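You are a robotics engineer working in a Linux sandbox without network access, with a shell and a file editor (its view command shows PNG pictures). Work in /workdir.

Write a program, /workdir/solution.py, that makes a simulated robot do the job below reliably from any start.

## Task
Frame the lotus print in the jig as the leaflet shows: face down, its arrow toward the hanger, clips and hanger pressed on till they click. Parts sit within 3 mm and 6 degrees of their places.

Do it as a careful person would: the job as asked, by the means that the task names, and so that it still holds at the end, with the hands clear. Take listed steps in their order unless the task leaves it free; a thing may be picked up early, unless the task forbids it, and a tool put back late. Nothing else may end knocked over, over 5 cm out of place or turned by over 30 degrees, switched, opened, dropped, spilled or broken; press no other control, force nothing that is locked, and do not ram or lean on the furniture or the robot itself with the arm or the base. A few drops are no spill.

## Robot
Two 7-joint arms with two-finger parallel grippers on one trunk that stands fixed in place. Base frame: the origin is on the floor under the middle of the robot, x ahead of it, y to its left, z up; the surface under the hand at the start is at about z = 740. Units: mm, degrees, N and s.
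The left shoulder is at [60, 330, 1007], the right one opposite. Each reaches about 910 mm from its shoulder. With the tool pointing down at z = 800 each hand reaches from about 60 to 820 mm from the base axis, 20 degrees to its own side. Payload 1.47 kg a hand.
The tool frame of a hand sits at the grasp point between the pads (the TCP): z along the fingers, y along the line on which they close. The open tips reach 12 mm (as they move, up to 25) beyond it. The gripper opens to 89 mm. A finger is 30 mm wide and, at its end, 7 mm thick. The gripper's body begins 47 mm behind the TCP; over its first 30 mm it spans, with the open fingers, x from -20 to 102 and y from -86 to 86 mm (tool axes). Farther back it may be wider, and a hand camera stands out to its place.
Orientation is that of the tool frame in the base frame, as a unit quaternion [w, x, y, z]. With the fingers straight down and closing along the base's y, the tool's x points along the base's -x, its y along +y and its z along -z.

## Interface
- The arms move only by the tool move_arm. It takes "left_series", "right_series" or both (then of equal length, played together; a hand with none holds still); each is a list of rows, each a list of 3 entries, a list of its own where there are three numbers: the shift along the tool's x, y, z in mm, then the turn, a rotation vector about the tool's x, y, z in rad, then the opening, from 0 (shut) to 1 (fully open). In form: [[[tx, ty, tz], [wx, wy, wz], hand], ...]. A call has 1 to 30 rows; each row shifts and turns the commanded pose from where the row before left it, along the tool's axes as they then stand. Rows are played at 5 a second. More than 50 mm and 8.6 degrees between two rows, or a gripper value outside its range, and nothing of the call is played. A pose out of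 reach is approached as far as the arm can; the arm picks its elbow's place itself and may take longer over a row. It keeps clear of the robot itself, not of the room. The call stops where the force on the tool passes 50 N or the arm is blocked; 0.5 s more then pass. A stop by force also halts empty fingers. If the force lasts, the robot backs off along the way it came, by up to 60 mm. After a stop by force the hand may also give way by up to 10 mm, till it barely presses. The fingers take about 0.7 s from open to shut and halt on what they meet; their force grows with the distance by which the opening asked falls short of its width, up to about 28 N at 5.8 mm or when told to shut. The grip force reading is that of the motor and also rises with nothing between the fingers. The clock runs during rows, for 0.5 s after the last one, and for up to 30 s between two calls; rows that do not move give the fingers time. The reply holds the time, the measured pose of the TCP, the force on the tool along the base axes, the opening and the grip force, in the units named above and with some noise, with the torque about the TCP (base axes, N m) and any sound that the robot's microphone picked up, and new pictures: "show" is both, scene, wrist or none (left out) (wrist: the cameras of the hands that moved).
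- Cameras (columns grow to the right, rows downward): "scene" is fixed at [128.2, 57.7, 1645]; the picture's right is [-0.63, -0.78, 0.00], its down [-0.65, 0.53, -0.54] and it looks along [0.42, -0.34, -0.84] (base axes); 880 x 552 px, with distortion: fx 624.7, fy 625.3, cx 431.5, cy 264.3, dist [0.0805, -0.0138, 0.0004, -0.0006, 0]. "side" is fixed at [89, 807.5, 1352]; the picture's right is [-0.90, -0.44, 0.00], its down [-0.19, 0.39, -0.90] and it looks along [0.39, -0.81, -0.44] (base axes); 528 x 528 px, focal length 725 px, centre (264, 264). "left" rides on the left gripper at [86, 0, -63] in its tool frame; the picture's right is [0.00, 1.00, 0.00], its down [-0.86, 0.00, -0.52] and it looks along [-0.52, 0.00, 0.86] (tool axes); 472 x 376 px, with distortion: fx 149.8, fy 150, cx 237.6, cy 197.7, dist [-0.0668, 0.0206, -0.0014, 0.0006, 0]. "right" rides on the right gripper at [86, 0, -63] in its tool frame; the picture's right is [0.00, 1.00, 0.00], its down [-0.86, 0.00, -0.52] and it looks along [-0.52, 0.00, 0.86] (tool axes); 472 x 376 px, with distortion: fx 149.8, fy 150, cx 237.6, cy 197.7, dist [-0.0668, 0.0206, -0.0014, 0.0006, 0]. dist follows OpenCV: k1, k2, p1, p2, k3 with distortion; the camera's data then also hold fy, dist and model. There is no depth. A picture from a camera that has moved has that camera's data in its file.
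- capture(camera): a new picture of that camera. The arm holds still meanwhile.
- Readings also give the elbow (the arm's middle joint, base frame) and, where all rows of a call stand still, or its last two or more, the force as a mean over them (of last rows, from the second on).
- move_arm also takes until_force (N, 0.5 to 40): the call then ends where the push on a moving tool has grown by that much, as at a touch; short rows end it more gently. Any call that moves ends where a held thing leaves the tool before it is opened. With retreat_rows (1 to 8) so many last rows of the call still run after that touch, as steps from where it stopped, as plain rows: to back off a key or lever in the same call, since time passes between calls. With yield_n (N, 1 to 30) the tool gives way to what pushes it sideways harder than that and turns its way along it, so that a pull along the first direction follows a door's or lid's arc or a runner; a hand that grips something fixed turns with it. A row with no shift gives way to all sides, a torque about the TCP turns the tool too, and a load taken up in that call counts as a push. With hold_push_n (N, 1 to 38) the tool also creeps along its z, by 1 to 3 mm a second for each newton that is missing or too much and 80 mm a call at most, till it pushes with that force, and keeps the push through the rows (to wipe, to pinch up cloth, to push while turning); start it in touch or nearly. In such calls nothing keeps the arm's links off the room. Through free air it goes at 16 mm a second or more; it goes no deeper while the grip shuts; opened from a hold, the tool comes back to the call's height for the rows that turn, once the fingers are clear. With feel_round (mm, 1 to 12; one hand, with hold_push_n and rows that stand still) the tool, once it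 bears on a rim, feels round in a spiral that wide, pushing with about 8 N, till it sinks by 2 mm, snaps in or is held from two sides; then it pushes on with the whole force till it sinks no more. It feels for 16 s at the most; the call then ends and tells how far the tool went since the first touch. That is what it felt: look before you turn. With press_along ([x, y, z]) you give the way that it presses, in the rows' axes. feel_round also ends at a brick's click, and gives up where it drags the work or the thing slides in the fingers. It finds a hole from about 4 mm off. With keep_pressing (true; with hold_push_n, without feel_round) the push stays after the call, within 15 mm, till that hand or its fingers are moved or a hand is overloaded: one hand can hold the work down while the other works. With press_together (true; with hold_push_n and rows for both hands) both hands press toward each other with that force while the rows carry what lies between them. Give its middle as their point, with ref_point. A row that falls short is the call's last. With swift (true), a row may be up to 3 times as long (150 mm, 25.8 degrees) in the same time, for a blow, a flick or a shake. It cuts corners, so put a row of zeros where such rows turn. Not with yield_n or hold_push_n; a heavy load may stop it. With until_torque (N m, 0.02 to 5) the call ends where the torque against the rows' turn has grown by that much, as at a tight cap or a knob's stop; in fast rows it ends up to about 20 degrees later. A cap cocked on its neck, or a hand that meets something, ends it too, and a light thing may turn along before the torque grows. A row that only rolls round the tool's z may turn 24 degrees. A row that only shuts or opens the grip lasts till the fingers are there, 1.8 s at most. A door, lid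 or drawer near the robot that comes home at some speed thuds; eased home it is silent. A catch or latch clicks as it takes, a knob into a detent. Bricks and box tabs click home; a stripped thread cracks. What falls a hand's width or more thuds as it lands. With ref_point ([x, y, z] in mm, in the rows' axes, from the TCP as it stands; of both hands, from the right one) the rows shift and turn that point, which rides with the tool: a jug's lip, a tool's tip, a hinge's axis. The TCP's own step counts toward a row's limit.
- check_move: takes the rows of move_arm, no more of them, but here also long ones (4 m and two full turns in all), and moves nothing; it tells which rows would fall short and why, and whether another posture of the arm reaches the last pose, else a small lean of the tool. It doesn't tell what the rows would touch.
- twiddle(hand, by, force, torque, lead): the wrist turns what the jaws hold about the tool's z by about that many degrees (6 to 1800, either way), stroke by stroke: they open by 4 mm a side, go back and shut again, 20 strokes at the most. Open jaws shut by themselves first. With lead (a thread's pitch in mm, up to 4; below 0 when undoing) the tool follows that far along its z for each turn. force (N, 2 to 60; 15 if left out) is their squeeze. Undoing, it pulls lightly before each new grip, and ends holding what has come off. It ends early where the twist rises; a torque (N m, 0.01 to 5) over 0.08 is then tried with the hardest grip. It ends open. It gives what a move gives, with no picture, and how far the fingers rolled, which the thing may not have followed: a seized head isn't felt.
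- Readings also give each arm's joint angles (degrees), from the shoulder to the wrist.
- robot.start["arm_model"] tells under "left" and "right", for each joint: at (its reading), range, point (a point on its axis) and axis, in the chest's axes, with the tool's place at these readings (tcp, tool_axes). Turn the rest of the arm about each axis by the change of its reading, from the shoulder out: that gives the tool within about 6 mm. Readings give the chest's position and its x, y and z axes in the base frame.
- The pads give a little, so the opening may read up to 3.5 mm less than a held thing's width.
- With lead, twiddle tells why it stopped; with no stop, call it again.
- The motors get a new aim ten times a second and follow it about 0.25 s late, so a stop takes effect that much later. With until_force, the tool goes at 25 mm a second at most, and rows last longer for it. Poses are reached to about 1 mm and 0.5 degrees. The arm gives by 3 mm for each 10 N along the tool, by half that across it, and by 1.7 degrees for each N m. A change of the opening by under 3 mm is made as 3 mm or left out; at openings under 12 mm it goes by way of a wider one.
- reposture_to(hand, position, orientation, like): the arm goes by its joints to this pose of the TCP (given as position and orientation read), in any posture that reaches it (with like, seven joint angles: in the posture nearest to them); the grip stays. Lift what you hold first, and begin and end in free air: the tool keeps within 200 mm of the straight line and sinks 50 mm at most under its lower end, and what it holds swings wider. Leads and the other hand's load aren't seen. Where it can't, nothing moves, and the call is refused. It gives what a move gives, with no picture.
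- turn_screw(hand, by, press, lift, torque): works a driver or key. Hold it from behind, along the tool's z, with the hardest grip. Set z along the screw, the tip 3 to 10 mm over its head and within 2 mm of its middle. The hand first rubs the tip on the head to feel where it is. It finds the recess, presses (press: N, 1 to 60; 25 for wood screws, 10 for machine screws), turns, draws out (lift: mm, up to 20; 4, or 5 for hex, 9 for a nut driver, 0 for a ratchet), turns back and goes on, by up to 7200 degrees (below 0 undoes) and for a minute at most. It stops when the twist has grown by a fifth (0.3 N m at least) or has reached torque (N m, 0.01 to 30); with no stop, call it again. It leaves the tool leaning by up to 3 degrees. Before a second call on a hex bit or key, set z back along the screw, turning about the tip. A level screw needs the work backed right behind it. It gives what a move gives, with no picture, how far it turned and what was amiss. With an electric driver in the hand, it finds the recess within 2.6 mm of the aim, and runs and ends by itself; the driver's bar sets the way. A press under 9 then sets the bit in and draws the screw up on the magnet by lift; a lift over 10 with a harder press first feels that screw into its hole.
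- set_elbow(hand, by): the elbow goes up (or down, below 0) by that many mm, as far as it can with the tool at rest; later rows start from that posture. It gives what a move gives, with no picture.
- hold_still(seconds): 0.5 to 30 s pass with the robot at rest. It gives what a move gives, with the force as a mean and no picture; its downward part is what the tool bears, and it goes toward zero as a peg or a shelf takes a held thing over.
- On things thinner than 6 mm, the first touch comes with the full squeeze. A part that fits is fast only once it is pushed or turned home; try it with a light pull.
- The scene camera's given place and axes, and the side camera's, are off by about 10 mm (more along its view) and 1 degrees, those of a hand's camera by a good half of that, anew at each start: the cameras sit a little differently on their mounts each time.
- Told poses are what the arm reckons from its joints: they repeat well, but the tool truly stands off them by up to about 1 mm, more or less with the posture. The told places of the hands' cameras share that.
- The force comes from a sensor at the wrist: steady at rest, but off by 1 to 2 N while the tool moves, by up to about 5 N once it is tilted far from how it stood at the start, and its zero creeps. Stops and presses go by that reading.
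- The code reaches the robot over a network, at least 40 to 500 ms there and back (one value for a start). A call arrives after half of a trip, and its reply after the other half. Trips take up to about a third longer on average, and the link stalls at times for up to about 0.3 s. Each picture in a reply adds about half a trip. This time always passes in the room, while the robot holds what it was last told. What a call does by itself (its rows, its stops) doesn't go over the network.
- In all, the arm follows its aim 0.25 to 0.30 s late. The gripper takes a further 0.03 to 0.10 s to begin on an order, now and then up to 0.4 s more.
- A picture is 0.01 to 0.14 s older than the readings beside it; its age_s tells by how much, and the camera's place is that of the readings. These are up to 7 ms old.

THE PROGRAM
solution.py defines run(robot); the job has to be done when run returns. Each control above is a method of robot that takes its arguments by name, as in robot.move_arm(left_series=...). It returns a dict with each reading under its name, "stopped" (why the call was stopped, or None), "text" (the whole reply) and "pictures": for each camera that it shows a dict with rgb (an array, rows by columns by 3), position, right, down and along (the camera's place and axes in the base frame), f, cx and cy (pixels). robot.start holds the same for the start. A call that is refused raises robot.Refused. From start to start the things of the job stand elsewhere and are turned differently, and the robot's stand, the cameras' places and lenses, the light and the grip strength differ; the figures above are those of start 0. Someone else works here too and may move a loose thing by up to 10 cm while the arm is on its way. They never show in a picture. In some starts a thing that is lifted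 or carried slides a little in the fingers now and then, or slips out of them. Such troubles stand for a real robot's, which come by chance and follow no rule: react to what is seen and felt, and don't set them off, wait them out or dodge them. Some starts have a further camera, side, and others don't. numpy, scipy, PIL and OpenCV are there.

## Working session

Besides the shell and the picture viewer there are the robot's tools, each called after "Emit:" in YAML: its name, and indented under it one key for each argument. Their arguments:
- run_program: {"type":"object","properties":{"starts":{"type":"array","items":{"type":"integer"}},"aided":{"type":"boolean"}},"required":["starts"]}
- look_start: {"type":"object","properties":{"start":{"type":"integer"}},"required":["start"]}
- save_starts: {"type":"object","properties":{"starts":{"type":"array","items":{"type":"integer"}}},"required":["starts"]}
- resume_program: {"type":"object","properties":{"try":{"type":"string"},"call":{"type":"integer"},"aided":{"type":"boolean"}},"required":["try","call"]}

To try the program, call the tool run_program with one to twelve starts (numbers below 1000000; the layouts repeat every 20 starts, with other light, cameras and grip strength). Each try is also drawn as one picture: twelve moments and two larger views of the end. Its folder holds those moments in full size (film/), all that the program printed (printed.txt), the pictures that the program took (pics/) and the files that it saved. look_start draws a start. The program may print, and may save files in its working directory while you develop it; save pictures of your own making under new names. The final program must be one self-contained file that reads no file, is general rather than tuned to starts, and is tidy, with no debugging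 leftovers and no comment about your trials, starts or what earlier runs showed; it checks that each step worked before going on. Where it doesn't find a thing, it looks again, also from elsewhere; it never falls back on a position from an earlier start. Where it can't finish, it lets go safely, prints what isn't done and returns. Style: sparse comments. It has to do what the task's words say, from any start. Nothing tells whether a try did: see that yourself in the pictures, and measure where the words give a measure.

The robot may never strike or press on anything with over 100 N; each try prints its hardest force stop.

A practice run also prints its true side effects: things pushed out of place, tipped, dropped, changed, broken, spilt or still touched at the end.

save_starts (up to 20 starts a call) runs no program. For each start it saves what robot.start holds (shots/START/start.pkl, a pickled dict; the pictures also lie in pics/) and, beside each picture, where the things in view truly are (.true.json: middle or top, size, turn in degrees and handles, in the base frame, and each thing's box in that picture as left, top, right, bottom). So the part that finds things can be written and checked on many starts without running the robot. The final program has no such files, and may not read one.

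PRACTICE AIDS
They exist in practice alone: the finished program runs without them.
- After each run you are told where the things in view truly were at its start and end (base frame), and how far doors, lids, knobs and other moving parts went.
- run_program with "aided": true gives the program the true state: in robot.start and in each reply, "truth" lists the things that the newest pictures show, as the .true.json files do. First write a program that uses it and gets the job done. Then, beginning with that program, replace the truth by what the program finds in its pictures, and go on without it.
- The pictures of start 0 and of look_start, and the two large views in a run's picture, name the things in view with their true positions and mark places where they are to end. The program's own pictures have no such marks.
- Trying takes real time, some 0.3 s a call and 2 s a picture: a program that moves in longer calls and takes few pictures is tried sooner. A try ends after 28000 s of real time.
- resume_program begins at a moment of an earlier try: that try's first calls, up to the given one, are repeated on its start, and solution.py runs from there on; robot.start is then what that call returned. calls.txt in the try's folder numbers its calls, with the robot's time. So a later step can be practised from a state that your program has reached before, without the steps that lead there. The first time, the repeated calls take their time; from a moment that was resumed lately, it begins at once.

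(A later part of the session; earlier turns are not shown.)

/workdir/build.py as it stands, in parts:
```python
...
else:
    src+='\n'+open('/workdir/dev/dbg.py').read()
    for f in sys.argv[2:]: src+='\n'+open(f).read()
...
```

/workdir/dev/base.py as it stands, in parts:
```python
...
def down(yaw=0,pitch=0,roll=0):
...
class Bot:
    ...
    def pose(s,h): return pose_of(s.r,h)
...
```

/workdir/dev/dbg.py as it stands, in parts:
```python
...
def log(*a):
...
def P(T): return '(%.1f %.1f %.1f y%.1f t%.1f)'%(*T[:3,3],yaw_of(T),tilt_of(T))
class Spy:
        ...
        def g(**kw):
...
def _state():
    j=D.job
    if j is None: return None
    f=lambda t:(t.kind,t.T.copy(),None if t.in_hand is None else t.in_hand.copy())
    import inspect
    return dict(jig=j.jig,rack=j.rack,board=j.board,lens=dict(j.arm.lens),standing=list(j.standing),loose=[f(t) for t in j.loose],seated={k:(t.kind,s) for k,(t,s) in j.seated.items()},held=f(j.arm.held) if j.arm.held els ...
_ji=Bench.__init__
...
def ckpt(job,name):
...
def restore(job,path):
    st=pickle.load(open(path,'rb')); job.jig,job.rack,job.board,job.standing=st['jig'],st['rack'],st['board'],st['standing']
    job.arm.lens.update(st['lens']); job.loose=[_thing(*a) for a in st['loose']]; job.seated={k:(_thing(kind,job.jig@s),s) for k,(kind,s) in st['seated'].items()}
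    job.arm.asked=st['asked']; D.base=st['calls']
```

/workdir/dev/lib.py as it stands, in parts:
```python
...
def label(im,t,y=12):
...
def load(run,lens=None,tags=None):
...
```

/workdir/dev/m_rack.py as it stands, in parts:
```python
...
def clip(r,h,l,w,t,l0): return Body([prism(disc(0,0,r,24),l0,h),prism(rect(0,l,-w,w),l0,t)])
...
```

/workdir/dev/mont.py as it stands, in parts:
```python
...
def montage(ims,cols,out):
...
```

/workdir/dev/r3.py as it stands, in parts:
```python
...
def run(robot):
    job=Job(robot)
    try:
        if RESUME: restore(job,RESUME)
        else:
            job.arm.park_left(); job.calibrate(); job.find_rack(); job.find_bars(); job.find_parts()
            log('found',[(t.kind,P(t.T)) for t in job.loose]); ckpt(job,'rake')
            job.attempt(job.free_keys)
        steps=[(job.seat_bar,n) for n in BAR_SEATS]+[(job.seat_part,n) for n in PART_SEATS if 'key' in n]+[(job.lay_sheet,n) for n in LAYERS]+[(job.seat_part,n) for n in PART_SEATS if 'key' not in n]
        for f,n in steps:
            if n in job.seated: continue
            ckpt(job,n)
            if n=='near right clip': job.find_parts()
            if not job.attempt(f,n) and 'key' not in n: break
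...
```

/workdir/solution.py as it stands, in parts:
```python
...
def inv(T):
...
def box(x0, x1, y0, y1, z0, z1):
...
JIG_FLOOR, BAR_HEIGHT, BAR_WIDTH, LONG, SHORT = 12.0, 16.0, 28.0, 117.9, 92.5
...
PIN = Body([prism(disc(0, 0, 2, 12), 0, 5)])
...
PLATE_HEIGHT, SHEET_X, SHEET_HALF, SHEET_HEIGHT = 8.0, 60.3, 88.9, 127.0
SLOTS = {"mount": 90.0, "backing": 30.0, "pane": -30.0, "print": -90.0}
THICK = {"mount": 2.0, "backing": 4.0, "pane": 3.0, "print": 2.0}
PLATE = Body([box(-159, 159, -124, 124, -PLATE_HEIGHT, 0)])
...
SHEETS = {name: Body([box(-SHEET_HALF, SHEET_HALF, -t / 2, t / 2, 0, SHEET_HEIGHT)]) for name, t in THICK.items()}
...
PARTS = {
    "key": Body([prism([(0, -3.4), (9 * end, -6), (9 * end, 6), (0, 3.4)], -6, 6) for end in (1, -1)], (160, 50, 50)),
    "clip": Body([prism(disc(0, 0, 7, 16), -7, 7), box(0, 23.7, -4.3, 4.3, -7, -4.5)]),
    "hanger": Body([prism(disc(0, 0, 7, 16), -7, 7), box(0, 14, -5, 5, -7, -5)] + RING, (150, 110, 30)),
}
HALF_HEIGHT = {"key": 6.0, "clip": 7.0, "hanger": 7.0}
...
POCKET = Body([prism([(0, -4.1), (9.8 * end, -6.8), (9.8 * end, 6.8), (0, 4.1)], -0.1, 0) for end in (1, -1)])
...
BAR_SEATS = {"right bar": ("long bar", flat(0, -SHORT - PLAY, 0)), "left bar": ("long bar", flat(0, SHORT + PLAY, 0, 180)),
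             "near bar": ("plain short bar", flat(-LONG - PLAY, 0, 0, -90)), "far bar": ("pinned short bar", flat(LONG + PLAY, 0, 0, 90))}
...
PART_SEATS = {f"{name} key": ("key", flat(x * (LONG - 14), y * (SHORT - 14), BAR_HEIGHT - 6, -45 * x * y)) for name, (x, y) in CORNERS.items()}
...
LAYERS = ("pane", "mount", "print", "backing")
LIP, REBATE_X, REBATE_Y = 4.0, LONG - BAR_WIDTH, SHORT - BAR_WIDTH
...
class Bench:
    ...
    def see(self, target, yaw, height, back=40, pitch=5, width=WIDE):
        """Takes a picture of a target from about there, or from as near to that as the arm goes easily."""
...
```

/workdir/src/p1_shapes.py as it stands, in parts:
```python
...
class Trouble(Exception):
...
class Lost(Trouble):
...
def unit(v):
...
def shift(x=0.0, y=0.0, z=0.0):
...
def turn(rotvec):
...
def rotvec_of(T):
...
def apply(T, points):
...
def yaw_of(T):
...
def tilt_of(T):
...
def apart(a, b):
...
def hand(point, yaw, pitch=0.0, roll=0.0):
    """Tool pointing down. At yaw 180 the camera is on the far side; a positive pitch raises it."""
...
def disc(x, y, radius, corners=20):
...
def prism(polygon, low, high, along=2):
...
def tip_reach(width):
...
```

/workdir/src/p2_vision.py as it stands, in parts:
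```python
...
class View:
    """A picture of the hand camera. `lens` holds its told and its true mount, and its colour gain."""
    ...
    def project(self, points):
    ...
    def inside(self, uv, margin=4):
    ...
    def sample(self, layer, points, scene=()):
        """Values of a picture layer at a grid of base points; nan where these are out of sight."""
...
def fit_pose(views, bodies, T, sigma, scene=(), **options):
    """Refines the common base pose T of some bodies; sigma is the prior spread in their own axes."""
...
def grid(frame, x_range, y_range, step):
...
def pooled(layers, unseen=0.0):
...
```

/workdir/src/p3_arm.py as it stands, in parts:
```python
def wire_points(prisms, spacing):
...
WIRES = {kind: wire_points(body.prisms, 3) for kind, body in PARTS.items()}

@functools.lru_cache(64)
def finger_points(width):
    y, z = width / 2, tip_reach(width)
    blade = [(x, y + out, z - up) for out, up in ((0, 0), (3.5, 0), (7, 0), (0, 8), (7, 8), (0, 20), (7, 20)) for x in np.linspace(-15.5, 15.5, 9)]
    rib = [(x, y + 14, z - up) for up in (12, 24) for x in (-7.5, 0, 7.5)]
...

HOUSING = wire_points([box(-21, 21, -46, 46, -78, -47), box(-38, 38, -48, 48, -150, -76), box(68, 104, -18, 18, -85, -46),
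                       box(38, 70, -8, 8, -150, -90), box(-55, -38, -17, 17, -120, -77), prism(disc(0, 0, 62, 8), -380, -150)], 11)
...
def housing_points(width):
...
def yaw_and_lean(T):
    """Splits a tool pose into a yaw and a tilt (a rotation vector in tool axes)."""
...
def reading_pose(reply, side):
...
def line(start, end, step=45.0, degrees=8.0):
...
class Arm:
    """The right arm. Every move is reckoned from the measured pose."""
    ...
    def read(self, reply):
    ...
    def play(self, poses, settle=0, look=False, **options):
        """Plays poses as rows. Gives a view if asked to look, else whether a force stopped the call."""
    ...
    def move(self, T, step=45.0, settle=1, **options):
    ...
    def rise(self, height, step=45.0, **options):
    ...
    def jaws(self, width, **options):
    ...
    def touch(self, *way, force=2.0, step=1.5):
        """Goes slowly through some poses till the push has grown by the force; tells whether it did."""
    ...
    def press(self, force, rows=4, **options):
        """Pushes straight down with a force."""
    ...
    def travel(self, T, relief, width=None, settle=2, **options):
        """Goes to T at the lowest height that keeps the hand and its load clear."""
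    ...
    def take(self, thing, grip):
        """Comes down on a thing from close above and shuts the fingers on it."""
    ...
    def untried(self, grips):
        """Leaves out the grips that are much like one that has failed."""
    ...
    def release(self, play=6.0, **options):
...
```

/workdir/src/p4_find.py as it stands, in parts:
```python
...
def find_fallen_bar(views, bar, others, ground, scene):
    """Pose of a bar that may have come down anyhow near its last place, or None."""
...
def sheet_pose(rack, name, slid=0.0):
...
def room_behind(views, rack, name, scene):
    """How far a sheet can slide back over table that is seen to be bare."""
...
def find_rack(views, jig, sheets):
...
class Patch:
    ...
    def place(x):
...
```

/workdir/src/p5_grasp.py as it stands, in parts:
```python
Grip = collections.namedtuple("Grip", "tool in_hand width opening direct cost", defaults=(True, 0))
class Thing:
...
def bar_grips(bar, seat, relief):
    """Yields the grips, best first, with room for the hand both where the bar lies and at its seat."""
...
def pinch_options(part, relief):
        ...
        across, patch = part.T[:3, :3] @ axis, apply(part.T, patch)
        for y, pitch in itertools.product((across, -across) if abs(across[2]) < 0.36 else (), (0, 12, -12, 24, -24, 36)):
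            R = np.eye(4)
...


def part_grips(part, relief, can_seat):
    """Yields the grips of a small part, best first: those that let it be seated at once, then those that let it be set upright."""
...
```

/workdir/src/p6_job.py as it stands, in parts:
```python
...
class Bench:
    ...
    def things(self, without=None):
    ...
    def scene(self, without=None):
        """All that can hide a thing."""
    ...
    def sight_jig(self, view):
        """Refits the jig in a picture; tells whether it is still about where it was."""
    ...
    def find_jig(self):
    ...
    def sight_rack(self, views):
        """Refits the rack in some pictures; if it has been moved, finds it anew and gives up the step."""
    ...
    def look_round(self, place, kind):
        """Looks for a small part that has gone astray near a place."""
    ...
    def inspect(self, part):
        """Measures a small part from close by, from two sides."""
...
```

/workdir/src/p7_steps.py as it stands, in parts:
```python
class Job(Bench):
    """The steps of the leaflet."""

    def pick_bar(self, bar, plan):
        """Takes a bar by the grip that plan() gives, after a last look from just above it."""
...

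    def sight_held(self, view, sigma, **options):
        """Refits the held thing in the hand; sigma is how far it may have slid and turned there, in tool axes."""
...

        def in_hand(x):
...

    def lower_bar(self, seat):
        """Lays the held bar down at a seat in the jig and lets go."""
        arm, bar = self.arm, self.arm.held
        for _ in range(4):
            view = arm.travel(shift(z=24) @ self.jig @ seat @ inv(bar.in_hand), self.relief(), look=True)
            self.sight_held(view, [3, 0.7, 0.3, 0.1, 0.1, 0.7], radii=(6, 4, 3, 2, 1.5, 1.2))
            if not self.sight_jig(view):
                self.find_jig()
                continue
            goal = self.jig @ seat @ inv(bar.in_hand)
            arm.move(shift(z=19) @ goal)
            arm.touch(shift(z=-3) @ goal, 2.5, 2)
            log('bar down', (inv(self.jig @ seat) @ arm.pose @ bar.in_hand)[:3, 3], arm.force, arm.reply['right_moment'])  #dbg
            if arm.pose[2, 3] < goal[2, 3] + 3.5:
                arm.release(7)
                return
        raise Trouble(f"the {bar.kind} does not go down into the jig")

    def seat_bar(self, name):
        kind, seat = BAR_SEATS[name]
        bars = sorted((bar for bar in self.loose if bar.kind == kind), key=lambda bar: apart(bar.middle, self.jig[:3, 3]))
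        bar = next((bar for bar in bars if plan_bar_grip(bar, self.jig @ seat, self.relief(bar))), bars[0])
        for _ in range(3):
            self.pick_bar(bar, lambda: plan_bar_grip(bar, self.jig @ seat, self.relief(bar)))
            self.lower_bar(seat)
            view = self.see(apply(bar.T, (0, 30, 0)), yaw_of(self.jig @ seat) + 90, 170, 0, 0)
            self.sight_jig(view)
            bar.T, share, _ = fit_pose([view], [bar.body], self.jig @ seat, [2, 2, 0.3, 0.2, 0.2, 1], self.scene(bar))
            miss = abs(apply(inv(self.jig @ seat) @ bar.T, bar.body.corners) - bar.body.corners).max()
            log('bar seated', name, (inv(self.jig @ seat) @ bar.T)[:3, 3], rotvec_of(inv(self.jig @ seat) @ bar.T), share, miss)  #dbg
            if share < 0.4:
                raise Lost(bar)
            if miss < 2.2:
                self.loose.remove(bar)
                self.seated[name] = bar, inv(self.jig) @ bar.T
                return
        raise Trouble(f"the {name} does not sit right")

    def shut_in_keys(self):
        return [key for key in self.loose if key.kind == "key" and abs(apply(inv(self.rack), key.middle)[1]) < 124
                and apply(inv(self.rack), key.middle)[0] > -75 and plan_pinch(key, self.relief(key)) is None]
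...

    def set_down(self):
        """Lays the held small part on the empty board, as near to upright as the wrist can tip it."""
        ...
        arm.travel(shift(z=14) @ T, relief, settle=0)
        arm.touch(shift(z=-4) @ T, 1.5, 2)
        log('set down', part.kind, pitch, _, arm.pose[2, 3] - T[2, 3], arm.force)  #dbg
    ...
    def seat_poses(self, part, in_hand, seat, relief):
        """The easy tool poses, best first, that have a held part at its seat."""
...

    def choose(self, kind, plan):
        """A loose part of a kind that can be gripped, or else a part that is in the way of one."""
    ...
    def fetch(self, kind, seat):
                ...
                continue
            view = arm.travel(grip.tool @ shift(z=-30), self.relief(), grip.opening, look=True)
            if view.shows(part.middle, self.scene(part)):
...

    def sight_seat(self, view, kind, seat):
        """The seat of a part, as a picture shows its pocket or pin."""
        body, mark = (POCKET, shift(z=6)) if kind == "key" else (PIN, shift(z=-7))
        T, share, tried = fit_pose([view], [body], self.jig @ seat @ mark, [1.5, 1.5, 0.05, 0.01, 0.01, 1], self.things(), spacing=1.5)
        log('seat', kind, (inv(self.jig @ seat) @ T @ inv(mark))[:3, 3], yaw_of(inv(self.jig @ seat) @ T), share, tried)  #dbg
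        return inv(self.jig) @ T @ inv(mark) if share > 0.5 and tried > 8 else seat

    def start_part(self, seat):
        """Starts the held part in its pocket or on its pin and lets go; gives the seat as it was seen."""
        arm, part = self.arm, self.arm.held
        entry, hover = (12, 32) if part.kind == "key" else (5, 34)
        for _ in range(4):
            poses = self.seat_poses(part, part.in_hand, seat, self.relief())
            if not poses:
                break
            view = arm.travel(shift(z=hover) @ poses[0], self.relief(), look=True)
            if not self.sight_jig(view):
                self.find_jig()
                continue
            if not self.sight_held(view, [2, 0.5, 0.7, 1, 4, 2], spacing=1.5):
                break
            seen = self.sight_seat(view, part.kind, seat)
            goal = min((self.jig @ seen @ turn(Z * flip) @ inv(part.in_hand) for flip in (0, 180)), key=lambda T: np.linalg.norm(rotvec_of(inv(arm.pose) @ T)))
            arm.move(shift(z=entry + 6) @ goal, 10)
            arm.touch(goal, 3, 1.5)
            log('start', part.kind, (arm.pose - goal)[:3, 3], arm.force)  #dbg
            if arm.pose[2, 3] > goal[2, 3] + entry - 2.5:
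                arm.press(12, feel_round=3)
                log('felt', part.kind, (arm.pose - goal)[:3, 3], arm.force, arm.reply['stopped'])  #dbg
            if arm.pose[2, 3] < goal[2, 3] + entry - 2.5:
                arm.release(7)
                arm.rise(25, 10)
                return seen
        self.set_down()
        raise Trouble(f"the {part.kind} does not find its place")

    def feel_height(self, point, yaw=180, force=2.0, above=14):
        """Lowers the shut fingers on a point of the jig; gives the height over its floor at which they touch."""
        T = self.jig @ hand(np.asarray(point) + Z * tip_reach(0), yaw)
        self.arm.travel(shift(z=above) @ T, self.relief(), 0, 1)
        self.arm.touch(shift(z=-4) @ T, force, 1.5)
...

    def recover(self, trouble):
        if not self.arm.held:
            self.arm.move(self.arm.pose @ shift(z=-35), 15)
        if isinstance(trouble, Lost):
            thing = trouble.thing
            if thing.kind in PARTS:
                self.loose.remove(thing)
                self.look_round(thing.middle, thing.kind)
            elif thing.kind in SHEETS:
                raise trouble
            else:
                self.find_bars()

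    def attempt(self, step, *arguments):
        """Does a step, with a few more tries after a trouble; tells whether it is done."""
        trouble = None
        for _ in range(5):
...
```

```bash
cd /workdir && python3 - <<'E'
def sub(f,a,b,n=1):
    s=open(f).read(); assert s.count(a)>=1,(f,a); open(f,'w').write(s.replace(a,b) if n==0 else s.replace(a,b,n))
def cut(f,a,b,new):
    s=open(f).read(); i=s.index(a); j=s.index(b,i) if b else len(s); open(f,'w').write(s[:i]+new+s[j:])
f='src/p7_steps.py'
cut(f,'    def pick_bar','    def sight_held','''    def pick_bar(self, kind, seat):
        """Takes the nearest bar of a kind that can be gripped, after a last look from just above it."""
        for bar in sorted((bar for bar in self.loose if bar.kind == kind), key=lambda bar: apart(bar.middle, self.jig[:3, 3])):
            grip = next(self.arm.untried(bar_grips(bar, self.jig @ seat, self.relief(bar))), None)
            if grip:
                break
        else:
            raise Trouble(f"there is no room to grip the {kind}")
        view = self.arm.travel(shift(z=28) @ grip.tool, self.relief(), grip.opening, look=True)
        T, share, _ = fit_pose([view], [bar.body], bar.T, [5, 5, 0.3, 0.3, 0.1, 3], self.scene(bar), radii=(7, 5, 3, 2, 1.5), spacing=3)
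        log('bar again', (inv(bar.T) @ T)[:3, 3], rotvec_of(inv(bar.T) @ T), share)  #dbg
        if share < 0.45:
            raise Lost(bar)
        bar.T = T
        self.arm.take(bar, grip._replace(tool=bar.T @ inv(grip.in_hand)))
        return bar

    def hover(self, place):
        """Goes to the pose place(), which hangs on where the jig is, and gives a picture that shows the jig there."""
        for _ in range(3):
            view = self.arm.travel(place(), self.relief(), look=True)
            if self.sight_jig(view):
                return view
            self.find_jig()
        raise Trouble("the jig cannot be made out")

''')
cut(f,'    def lower_bar','    def set_down','''    def lower_bar(self, seat):
        """Lowers the held bar wide of its neighbours, draws it in over the blocks and lays it down."""
        arm, bar = self.arm, self.arm.held

        def at(along, inward, z):
            return self.jig @ seat @ shift(along, inward, z) @ inv(bar.in_hand)

        self.sight_held(self.hover(lambda: at(0, -1.5, 24)), [3, 0.7, 0.3, 0.1, 0.1, 0.7], radii=(6, 4, 3, 2, 1.5, 1.2))
        for along, inward in (0, 0.2), (0, 1), (1, 0.8), (-1, 0.8), (0, 2), (2, 1.2), (-2, 1.2), (0, -1):
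            arm.move(at(along, -1.5, 19), 10)
            arm.touch(at(along, -1.5, 10.5), at(along, inward, 10.5), at(along, inward, -3), force=2.5, step=2)
            log('bar down', (inv(self.jig @ seat) @ arm.pose @ bar.in_hand)[:3, 3], arm.force, arm.reply['right_moment'])  #dbg
            if arm.pose[2, 3] < at(0, 0, 3)[2, 3]:
                return arm.release(7)
        raise Trouble(f"the {bar.kind} does not go down into the jig")

    def seat_bar(self, name):
        kind, seat = BAR_SEATS[name]
        for _ in range(3):
            bar = self.arm.held or self.pick_bar(kind, seat)
            self.lower_bar(seat)
            view = self.see(apply(bar.T, (0, 30, 0)), yaw_of(self.jig @ seat) + 90, 170, 0, 0)
            self.sight_jig(view)
            bar.T, share, _ = fit_pose([view], [bar.body], self.jig @ seat, [2, 2, 0.3, 0.2, 0.2, 1], self.scene(bar))
            miss = abs(apply(inv(self.jig @ seat) @ bar.T, bar.body.corners) - bar.body.corners).max()
            log('bar seated', name, (inv(self.jig @ seat) @ bar.T)[:3, 3], rotvec_of(inv(self.jig @ seat) @ bar.T), share, miss)  #dbg
            if share < 0.4:
                raise Lost(bar)
            if miss < 2.2:
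                self.loose.remove(bar)
                self.seated[name] = bar, inv(self.jig) @ bar.T
                return
        raise Trouble(f"the {name} does not sit right")

    def grip_sheet(self, name, along=0.0):
        """Takes a sheet in the rack by its top edge."""
        arm, sheet = self.arm, Thing(name, SHEETS[name], None)
        G = hand((along, 0, SHEET_HEIGHT - 13 + tip_reach(THICK[name])), 180)
        self.sight_rack([arm.travel(shift(z=45) @ sheet_pose(self.rack, name, self.standing[name]) @ G, self.relief(), 44, look=True)])
        sheet.T = sheet_pose(self.rack, name, self.standing[name])
        arm.move(shift(z=18) @ sheet.T @ G)
        arm.take(sheet, Grip(sheet.T @ G, inv(G), THICK[name], 44))
        return sheet

    def slide_sheet(self, name, goal):
        """Moves a sheet along its rails."""
        arm, start = self.arm, self.standing[name]
        sheet = self.grip_sheet(name, np.clip(10 - SHEET_X - (start + goal) / 2, -65, 65))
        before = arm.pose
        try:
            arm.touch(shift(*self.rack[:3, 0] * (goal - start)) @ before, force=5, step=5)
        finally:
            self.standing[name] = start + (arm.pose - before)[:3, 3] @ self.rack[:3, 0]
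        log('slid', name, goal, self.standing[name], arm.force)  #dbg
        arm.release(44 - sheet.grip)
        arm.rise(25, 12)

    def slides_for(self, grip):
        """Where to slide the sheets that are in the way of a grip; None if there is no room for that."""
        shape = np.r_[finger_points(grip.opening), housing_points(grip.opening)]
        points = np.concatenate([apply(inv(self.rack) @ grip.tool @ shift(z=-back), shape) for back in (0, 15, 30)])
        litter = np.concatenate([apply(inv(self.rack) @ part.T, WIRES[part.kind]) for part in self.loose if part.kind in PARTS])
        slides = {}
        for name, now in self.standing.items():
            x = points[(abs(points[:, 1] - SLOTS[name]) < 13) & (points[:, 2] < SHEET_HEIGHT + 8), 0] - SHEET_X
            if not len(x) or not x.min() - SHEET_HALF - 8 < now < x.max() + SHEET_HALF + 8:
                continue
            ahead = litter[abs(litter[:, 1] - SLOTS[name]) < 5, 0] - SHEET_X
            low = max([-120, *(ahead[ahead < now] + SHEET_HALF + 4)])
            high = min([90, self.room[name], *(ahead[ahead > now] - SHEET_HALF - 4)])
            goals = [np.clip(least + 15 * np.sign(least - now), low, high)
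                     for least in (x.min() - SHEET_HALF - 10, x.max() + SHEET_HALF + 10) if low <= least <= high]
            if not goals:
                return None
            slides[name] = min(goals, key=abs)
        return slides

    def make_room(self, grips):
        """Slides sheets aside for the best of some grips; tells whether there was one to be had so."""
        plans = [(grip.cost, self.slides_for(grip)) for grip in itertools.islice(grips, 400)]
        plans = [(cost + sum(1.5 + abs(goal) / 60 for goal in slides.values()), slides) for cost, slides in plans if slides]
        log('room', len(plans), min(plans, key=lambda item: item[0]) if plans else None)  #dbg
        for name, goal in min(plans, key=lambda item: item[0])[1].items() if plans else ():
            self.slide_sheet(name, goal)
        return bool(plans)

''')
sub(f,"arm.touch(shift(z=-4) @ T, 1.5, 2)","arm.touch(shift(z=-4) @ T, force=1.5, step=2)")
cut(f,'    def choose','            view = arm.travel(grip.tool @ shift(z=-30)','''    def choose(self, kind, grips):
        """A loose part of a kind that can be gripped, or else a part that is in the way of one."""
        for look in None, self.find_parts, lambda: self.look_round(self.jig[:3, 3], kind), lambda: self.look_round(self.board[:3, 3], kind):
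            if look:
                look()
            wanted = [part for part in self.loose if part.kind == kind]
            beside = [part for part in self.loose if part.kind in PARTS and part.kind != kind and any(apart(part.middle, other.middle) < 45 for other in wanted)]
            for parts in wanted, beside:
                for part in parts:
                    if next(grips(part), None):
                        return part
                for part in parts if self.standing else ():
                    self.inspect(part)
                    if next(grips(part), None) or self.make_room(grips(part, False)):
                        return part
            if wanted and look:
                raise Trouble(f"no {kind} can be reached")
        raise Trouble(f"no {kind} is to be found")

    def fetch(self, kind, seat):
        """Gets a part into the hand so that it can go to its seat, setting it upright on the board first if need be."""
        arm = self.arm

        def grips(part, sheets=True):
            relief = self.relief(part, sheets)
            return arm.untried(part_grips(part, relief, lambda in_hand: part.kind == kind and self.seat_poses(part, in_hand, seat, relief)))

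        for _ in range(7):
            part = self.choose(kind, grips)
            self.inspect(part)
            grip = next(grips(part), None)
            if grip is None:
                continue
            log('pinch', part.kind, P(part.T), grip[2:], np.round(yaw_and_lean(grip.tool)[0]), yaw_and_lean(grip.tool)[1], grip.in_hand[:3, 3])  #dbg
''')
cut(f,'    def sight_seat','    def recover','''    def sight_seat(self, view, kind, seat):
        """The seat of a part, as a picture shows its pocket or pin."""
        body, mark = (POCKET, shift(z=6)) if kind == "key" else (PIN, shift(z=-7))
        T, share, tried = fit_pose([view], [body], self.jig @ seat @ mark, [1.5, 1.5, 0.05, 0.01, 0.01, 1], self.things(), spacing=1.5)
        log('seat', kind, (inv(self.jig @ seat) @ T @ inv(mark))[:3, 3], yaw_of(inv(self.jig @ seat) @ T), share, tried)  #dbg
        if kind == 'key': log('halves', [(inv(T) @ fit_pose([view], [h], T, [1, 1, 0.05, 0.01, 0.01, 0.1], self.things(), spacing=1.5, radii=(2, 1.5, 1.2))[0])[:2, 3] for h in HALF_POCKETS])  #dbg
        return inv(self.jig) @ T @ inv(mark) if share > 0.5 and tried > 8 else seat

    def start_part(self, seat):
        """Starts the held part in its pocket or on its pin, trying round the place seen; gives that place."""
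        arm, part = self.arm, self.arm.held
        entry, hover = (12, 32) if part.kind == "key" else (5, 34)
        for _ in range(2):
            if not self.seat_poses(part, part.in_hand, seat, self.relief()):
                break
            view = self.hover(lambda: shift(z=hover) @ self.seat_poses(part, part.in_hand, seat, self.relief())[0])
            if not self.sight_held(view, [2, 0.5, 0.7, 1, 4, 2], spacing=1.5):
                break
            seen = self.sight_seat(view, part.kind, seat)
            goal = min((self.jig @ seen @ turn(Z * flip) @ inv(part.in_hand) for flip in (0, 180)), key=lambda T: np.linalg.norm(rotvec_of(inv(arm.pose) @ T)))
            arm.move(shift(z=entry + 7) @ goal, 10)
            for x, y in [(0, 0), (0, 0), *disc(0, 0, 0.7, 6), *disc(0, 0, 1.4, 10)]:
                arm.touch(shift(x, y, entry + 3) @ goal, shift(x, y) @ goal, force=4)
                log('start', part.kind, (inv(self.jig @ seen) @ arm.pose @ part.in_hand)[:3, 3], arm.force, arm.reply['right_moment'])  #dbg
                if arm.pose[2, 3] < goal[2, 3] + entry - 2.5:
                    return seen
                arm.rise(2.5, settle=0)
        self.set_down()
        raise Trouble(f"the {part.kind} does not find its place")

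    def feel_height(self, point, yaw=180, force=2.0, above=14):
        """Lowers the shut fingers on a point of the jig; gives how far above it they touch."""
        T = self.jig @ hand(np.asarray(point) + Z * tip_reach(0), yaw)
        self.arm.travel(shift(z=above) @ T, self.relief(), 0, 1)
        self.arm.touch(shift(z=-4) @ T, force=force)
        return self.arm.pose[2, 3] - T[2, 3]

    def seat_part(self, name):
        arm, (kind, seat) = self.arm, PART_SEATS[name]
        part = arm.held or self.fetch(kind, seat)
        seen = self.start_part(seat)
        arm.clicked = False
        if kind != "key":
            arm.press(14, 5)
            log('pushed', name, (inv(self.jig @ seen) @ arm.pose @ part.in_hand)[:3, 3], arm.force, arm.clicked)  #dbg
        arm.release(7)
        arm.rise(25, 10, look=True)
        part.T = self.jig @ seen
        top = apply(seen, (0, 0, HALF_HEIGHT[kind]))
        first = self.feel_height(top, 180, above=16)
        arm.press(32, 8)
        height = apply(inv(self.jig) @ arm.pose, (0, 0, tip_reach(0)))[2]
        log('pressed', name, first, height - top[2], arm.force, arm.clicked)  #dbg
        arm.rise(30, 15)
        view = self.see(part.middle, 180, 120, 20, 0)
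        self.sight_jig(view)
        T, share, tried = fit_pose([view], [part.body], self.jig @ seen, [1, 1, 0.5, 0.5, 0.5, 4], self.scene(part), spacing=1.5)
        log('seated', name, (inv(self.jig @ seat) @ T)[:3, 3], rotvec_of(inv(self.jig @ seat) @ T), share, tried)  #dbg
        self.loose.remove(part)
        self.seated[name] = part, seen

    def pick_sheet(self, name):
        if self.standing[name] > 10:
            self.slide_sheet(name, 0)
        sheet = self.grip_sheet(name)
        del self.standing[name]
        self.arm.rise(30, 8)
        return sheet

    def lower_sheet(self, level):
        """Stands the held sheet in the rebate, one corner first, and lets it down on one finger."""
        arm, sheet = self.arm, self.arm.held

        def standing(corner, dip=0.0, lean=0.0):
            return self.jig @ shift(*corner) @ turn(X * -lean) @ turn(Y * -dip) @ shift(SHEET_HALF) @ inv(sheet.in_hand)

        def corner():
            return apply(inv(self.jig) @ arm.pose @ sheet.in_hand, (-SHEET_HALF, 0, 0))

        # The first sheet's corner comes down inside the lip, on the jig's floor.
        inset, sunk = (12, LIP) if level == LIP else (9, 0)
        x, y = inset - REBATE_X, inset - REBATE_Y
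        self.hover(lambda: standing((x, y, BAR_HEIGHT + 16), 7))
        arm.move(standing((x, y, level + 9), 7), 8, 0)
        arm.touch(standing((x, y, level - sunk - 7), 7), force=1.5, step=1)
        floor = corner()[2] + sunk
        log('sheet corner', sheet.kind, corner() - (x, y, level - sunk), arm.force, arm.reply['right_moment'])  #dbg
        arm.move(standing((x, y, floor + 2), 7))
        found = arm.touch(standing((-REBATE_X - 8, y, floor + 2), 7), force=1.5, step=0.8)
        log('sheet wall', found, corner() - (-REBATE_X, y, level), arm.force, arm.reply['right_moment'])  #dbg
        x = corner()[0] + 1.2 - (BAR_HEIGHT - level - 2) * np.tan(np.radians(7))
        arm.play([standing((x, y, floor + 1.5), dip) for dip in (5.5, 4, 2.5)])
        found = arm.play([standing((x, y, floor + 1.5), dip) for dip in np.arange(2, -4, -0.4)], until_force=1.2)
        dip = np.degrees(np.arcsin((inv(self.jig) @ arm.pose @ sheet.in_hand)[2, 0])) + 0.5
        log('sheet level', found, dip, corner() - (-REBATE_X, y, level), arm.force, arm.reply['right_moment'])  #dbg
        arm.play([standing((x, y - 1, floor + 1.5 + sheet.grip * lean / 120), dip, lean) for lean in np.linspace(0, 35, 8)[1:]], 1)
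        found = arm.touch(standing((x, -REBATE_Y - 4, floor + 0.7 + sheet.grip * 0.29), dip, 35), force=1.5, step=0.8)
        log('sheet foot', found, corner() - (-REBATE_X, -REBATE_Y, level), arm.force, arm.reply['right_moment'])  #dbg
        arm.held = None
        for width in 14, 26, 40:
            arm.jaws(width)
        tip = apply(inv(self.jig) @ arm.pose, (0, -20, tip_reach(40)))
        angles = np.linspace(np.arctan2(tip[2] - level, tip[1] + REBATE_Y), np.arcsin((BAR_HEIGHT + 6.5 - level) / 112), 9)[1:]
        way = [(tip[0], 112 * np.cos(a) - REBATE_Y, level + 112 * np.sin(a)) for a in angles]
        way += [(tip[0], y, way[-1][2]) for y in np.linspace(way[-1][1], REBATE_Y + 12, 9)[1:]]
        arm.play([shift(*self.jig[:3, :3] @ (point - tip)) @ arm.pose for point in way], 1)
        arm.rise(30)

    def settle_sheet(self, name, top):
        """Feels whether a sheet lies flat in the rebate; where it rides on a bar, draws it off with the fingertips."""
        arm, signs = self.arm, np.array([(1, 1), (-1, -1), (1, -1), (-1, 1)])
        spots = np.c_[signs * (REBATE_X - 24, REBATE_Y - 11), np.full(4, top)]
        for _ in range(5):
            self.sight_jig(self.see(self.jig[:3, 3], 180, 200, 0, 0, 0))
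            heights = [self.feel_height(spot, above=BAR_HEIGHT + 14 - top) for spot in spots[:2]]
            log('sheet heights', name, np.array(heights))  #dbg
            if max(heights) < 2.5:
                return
            heights += [self.feel_height(spot, above=BAR_HEIGHT + 14 - top) for spot in spots[2:]]
            way = -unit(np.r_[np.array(heights) @ signs, 0])
            self.feel_height(way * (45, 53, 0) / max(abs(way[1]), 0.7) - 8 * way + Z * top, above=BAR_HEIGHT + 14 - top)
            arm.play(line(arm.pose, shift(*self.jig[:3, :3] @ way * 10) @ arm.pose, 1.5), hold_push_n=4)
            log('sheet drawn', np.array(heights), way, arm.force)  #dbg
            arm.rise(15)
        raise Trouble(f"the {name} does not lie flat")

    def lay_sheet(self, name):
        level = LIP + sum(THICK[layer] for layer in LAYERS[:LAYERS.index(name)])
        if name not in self.seated:
            sheet = self.arm.held or self.pick_sheet(name)
            self.lower_sheet(level)
            self.seated[name] = sheet, shift(0, -SHEET_HEIGHT / 2, level + THICK[name] / 2) @ turn(X * -90)
        self.settle_sheet(name, level + THICK[name])

''')
cut(f,'    def recover','    def attempt','''    def recover(self, trouble):
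        if not self.arm.held:
            self.arm.move(self.arm.pose @ shift(z=-35), 15)
        if isinstance(trouble, Lost):
            thing = trouble.thing
            if thing.kind in PARTS:
                self.loose.remove(thing)
                self.look_round(thing.middle, thing.kind)
            elif thing.kind in self.standing:
                self.find_rack()
            elif thing.kind in SHEETS:
                raise trouble
            else:
                self.find_fallen_bar(thing)

''')
sub('dev/dbg.py',"standing=list(j.standing),","standing=dict(j.standing),room=dict(j.room),")
sub('dev/dbg.py',"job.arm.lens.update(st['lens']);","job.room=st['room']; job.arm.lens.update(st['lens']);")
sub('dev/r3.py',"""; ckpt(job,'rake')
            job.attempt(job.free_keys)""","; log('room',job.room)")
E
cat > dev/t31.py <<'E'
exec(open('lib.py').read())
cal=pickle.load(open('cal2.pkl','rb')); racks=pickle.load(open('rack.pkl','rb')); parts=pickle.load(open('parts.pkl','rb'))
_log=log; log=lambda *a:0
for r,(lens,jig) in list(cal.items()):
    V=load(r,lens,['rack0','lane','arrow','front']); j=Job.__new__(Job); j.arm=Arm.__new__(Arm); j.arm.held=None; j.arm.failed=[]
    j.jig,j.rack,j.board,j.standing,j.seated=jig,racks[r],jig@shift(0,290,-6),dict.fromkeys(SLOTS,0.),{}
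    j.loose=[Thing(k,PARTS[k],T) for k,T in parts[r]]
    j.room={n:room_behind(V,j.rack,n,j.scene()) for n in SLOTS}; print(r,np.round(list(j.room.values())))
    seat=PART_SEATS['near right key'][1]
    def grips(part,sheets=True):
        relief=j.relief(part,sheets); return part_grips(part,relief,lambda ih:j.seat_poses(part,ih,seat,relief))
    def slide(n,g): j.standing[n]=g; print('   slide',n,round(g),end='')
    j.slide_sheet=slide
    for k in [t for t in j.loose if t.kind=='key']:
        t0=time.time()
        if next(grips(k),None) is None:
            print('  key',apply(inv(j.rack),k.middle).round(),round(tilt_of(k.T)),end=''); ok=j.make_room(grips(k,False)); g=next(grips(k),None); print(' ->',ok,g and (g.direct,round(g.cost,1),yaw_and_lean(g.tool)[1].round()),'%.1fs'%(time.time()-t0))
        j.loose.remove(k)
E
cd dev && python3 t31.py
```

```text
006_start0 [105. 105. 105. 105.]
  key [-48.  60.   5.] 0   slide mount 61   slide backing 61 -> True (True, np.float64(1.5), array([-0.,  0., -0.])) 0.9s
  key [34. 55.  6.] 0 -> False None 0.6s
006_start8 [ 75.  73.  69. 105.]
  key [-24.   2.   5.] 0   slide backing 73   slide pane 69 -> True (True, np.float64(4.8), array([ 9.,  0., -0.])) 0.9s
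007_start10 [ 75. 105. 105. 105.]
007_start11 [ 99. 105. 105. 105.]
  key [-60. -11.   5.] 0   slide backing 39   slide pane 55 -> True (True, np.float64(1.5), array([ 0., -0.,  0.])) 0.9s
007_start12 [105. 105. 105. 105.]
  key [-49.  58.   5.] 0   slide mount 55   slide backing 64 -> True (True, np.float64(1.5), array([ 0., -0.,  0.])) 0.9s
  key [11.  5.  6.] 0 -> False None 0.6s
007_start13 [ 93.  95. 105. 105.]
  key [64. 66.  5.] 0 -> False None 0.7s
007_start15 [ 67.  95. 105. 105.]
  key [63. 62.  6.] 0 -> False None 0.6s
007_start16 [105. 105. 105. 105.]
  key [-6. 65.  5.] 0 -> False None 0.6s
007_start3 [105. 105. 105. 105.]
  key [40. 58.  6.] 0 -> False None 0.6s
007_start4 [105. 105. 105. 105.]
007_start5 [105. 105. 105. 105.]
  key [-36. -62.   5.] 0   slide pane 68   slide print 68 -> True (True, np.float64(1.5), array([-0., -0.,  0.])) 0.8s
007_start6 [ 69.  63. 105. 105.]
  key [-5.  6.  6.] 22 -> False None 0.6s
007_start7 [105. 105. 105. 105.]
  key [ 7. 60.  6.] 16 -> False None 0.6s
  key [52. 59.  5.] 0 -> False None 0.6s
007_start9 [105. 105. 105. 105.]
  key [-39.  65.   6.] 0   slide mount 68   slide backing 71 -> True (True, np.float64(1.5), array([ 0., -0.,  0.])) 0.9s
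```

```bash
cd /workdir && python3 - <<'E'
def sub(f,a,b,n=1):
    s=open(f).read(); assert s.count(a)>=1,(f,a); open(f,'w').write(s.replace(a,b) if n==0 else s.replace(a,b,n))
def cut(f,a,b,new):
    s=open(f).read(); i=s.index(a); j=s.index(b,i) if b else len(s); open(f,'w').write(s[:i]+new+s[j:])
cut('src/p3_arm.py','HOUSING = ','\n\n\n@functools','''HOUSING = wire_points([box(-21, 21, -46, 46, -78, -47), box(-28, 28, -44, 44, -95, -70), prism(disc(0, 0, 40, 8), -150, -85),
                       box(68, 104, -18, 18, -85, -46), box(38, 76, -8, 8, -135, -78), box(-55, -28, -17, 17, -120, -77),
                       prism(disc(0, 0, 62, 8), -380, -150)], 11)''')
sub('src/p7_steps.py','itertools.islice(grips, 400)','grips')
sub('src/p7_steps.py','low = max([-120,','low = max([-130,')
sub('src/p7_steps.py','- SLOTS[name]) < 13)','- SLOTS[name]) < 11)')
sub('src/p7_steps.py','if not len(x) or not x.min() - SHEET_HALF - 8 < now < x.max() + SHEET_HALF + 8:','if not len(x) or not x.min() - SHEET_HALF - 6 < now < x.max() + SHEET_HALF + 6:')
sub('src/p7_steps.py','(x.min() - SHEET_HALF - 10, x.max() + SHEET_HALF + 10)','(x.min() - SHEET_HALF - 7, x.max() + SHEET_HALF + 7)')
sub('src/p5_grasp.py','(0, 12, -12, 24, -24, 36)','(0, 12, -12, 24, -24, 36, 48)')
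E
cd dev && python3 t31.py | grep -v "^00.*105. 105. 105. 105"; cat > t32.py <<'E'
exec(open('lib.py').read())
ims=[]
for n in (0,3,8,14,5,6):
    s=pickle.load(open('../shots/%d/start.pkl'%n,'rb'))
    for cam in ('scene','side'):
        if cam not in s['pictures']: continue
        p=s['pictures'][cam]; v=View(p,None,88.8,{'told':np.eye(4),'mount':np.eye(4),'gain':np.ones(3,np.float32)})
        for side in ('left','right'):
            T=reading_pose(s,side); c=v.project(apply(T,(0,0,-70)))
            if not v.inside(c,30) or cam=='scene' or side=='right': continue
            r=105; S=3; im=cv2.warpAffine(p['rgb'],np.array([[S,0,S*(r-c[0])],[0,S,S*(r-c[1])]]),(2*r*S,2*r*S),flags=cv2.INTER_CUBIC)
            im=(255*(im/255.)**0.7).astype(np.uint8)
            for u in (v.project(apply(T,housing_points(88)))-c+r)*S: cv2.circle(im,(int(u[0]),int(u[1])),1,(255,0,0),-1)
            ims.append(label(im,'%d %s %s'%(n,cam,side)))
print(len(ims)); montage(ims[:2],2,'/workdir/v/a.png')
E
python3 t32.py
```

```text
  key [34. 55.  6.] 0 -> False None 0.6s
006_start8 [ 75.  73.  69. 105.]
  key [-24.   2.   5.] 0   slide backing 57   slide pane 62 -> True (True, np.float64(4.8), array([ 9.,  0., -0.])) 0.9s
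007_start10 [ 75. 105. 105. 105.]
007_start11 [ 99. 105. 105. 105.]
  key [-60. -11.   5.] 0   slide backing 36   slide pane 42 -> True (True, np.float64(1.5), array([ 0., -0.,  0.])) 1.8s
  key [-49.  58.   5.] 0   slide mount 52   slide backing 50 -> True (True, np.float64(1.5), array([ 0., -0.,  0.])) 1.9s
  key [11.  5.  6.] 0 -> False None 0.6s
007_start13 [ 93.  95. 105. 105.]
  key [64. 66.  5.] 0 -> False None 0.7s
007_start15 [ 67.  95. 105. 105.]
  key [63. 62.  6.] 0 -> False None 0.7s
  key [-6. 65.  5.] 0 -> False None 0.6s
  key [40. 58.  6.] 0 -> False None 0.6s
  key [-36. -62.   5.] 0   slide pane 65   slide print 65 -> True (True, np.float64(1.5), array([-0., -0.,  0.])) 1.5s
007_start6 [ 69.  63. 105. 105.]
  key [-5.  6.  6.] 22 -> False None 0.6s
  key [ 7. 60.  6.] 16 -> False None 0.7s
  key [52. 59.  5.] 0 -> False None 0.6s
  key [-39.  65.   6.] 0   slide mount 65   slide backing 57 -> True (True, np.float64(1.5), array([ 0., -0.,  0.])) 2.1s
6
```

View /workdir/v/a.png

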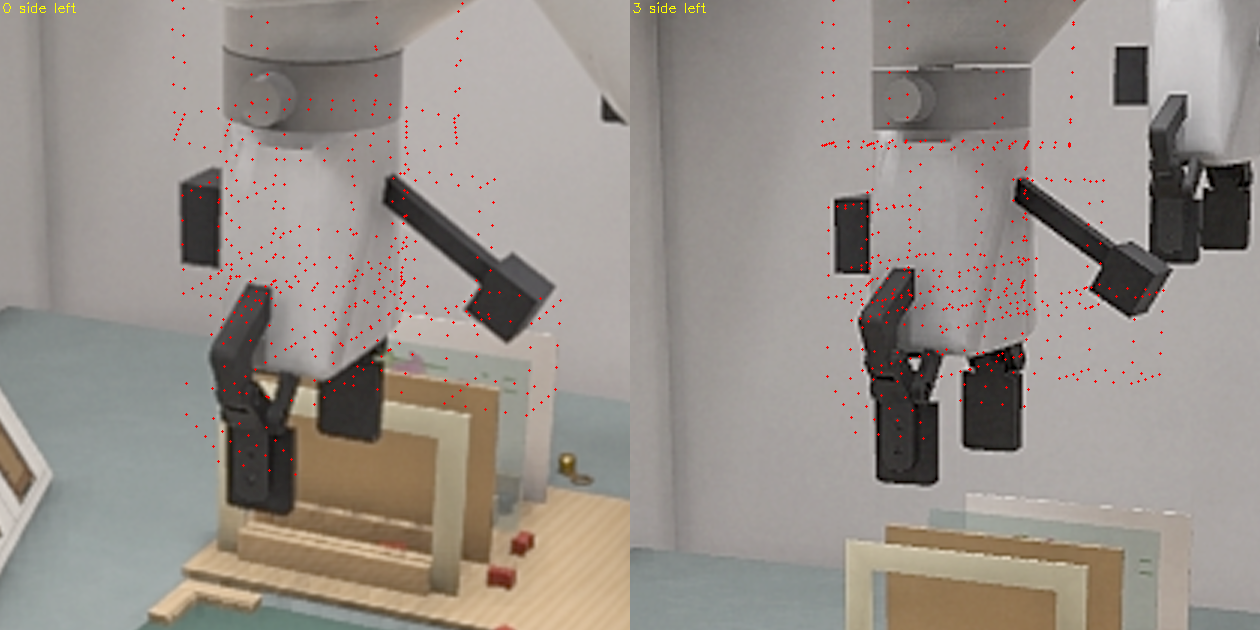

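```bash
cd /workdir/dev && cat > t33.py <<'E'
exec(open('lib.py').read())
cal=pickle.load(open('cal2.pkl','rb')); racks=pickle.load(open('rack.pkl','rb')); ims=[]
for r in ('007_start15','007_start6','007_start13','006_start8'):
    lens,jig=cal[r]; V=load(r,lens,['rack0','lane']); rack=racks[r]
    G=grid(rack@shift(z=-8),(320,100),(180,-140),-0.8); sc=[(PLATE,rack)]+[(SHEETS[n],sheet_pose(rack,n)) for n in ('mount','backing','print')]
    im=pooled([v.sample(v.image,G,sc) for v in V]).clip(0,255).astype(np.uint8)
    for y in (90,30,-30,-90): cv2.line(im,(int((180-y)/0.8),int((320-149)/0.8)),(int((180-y)/0.8),int((320-239)/0.8)),(255,0,255),1)
    ims.append(label(im,r))
montage(ims,2,'/workdir/v/a.png')
E
python3 t33.py
```

```text
(no output)
```

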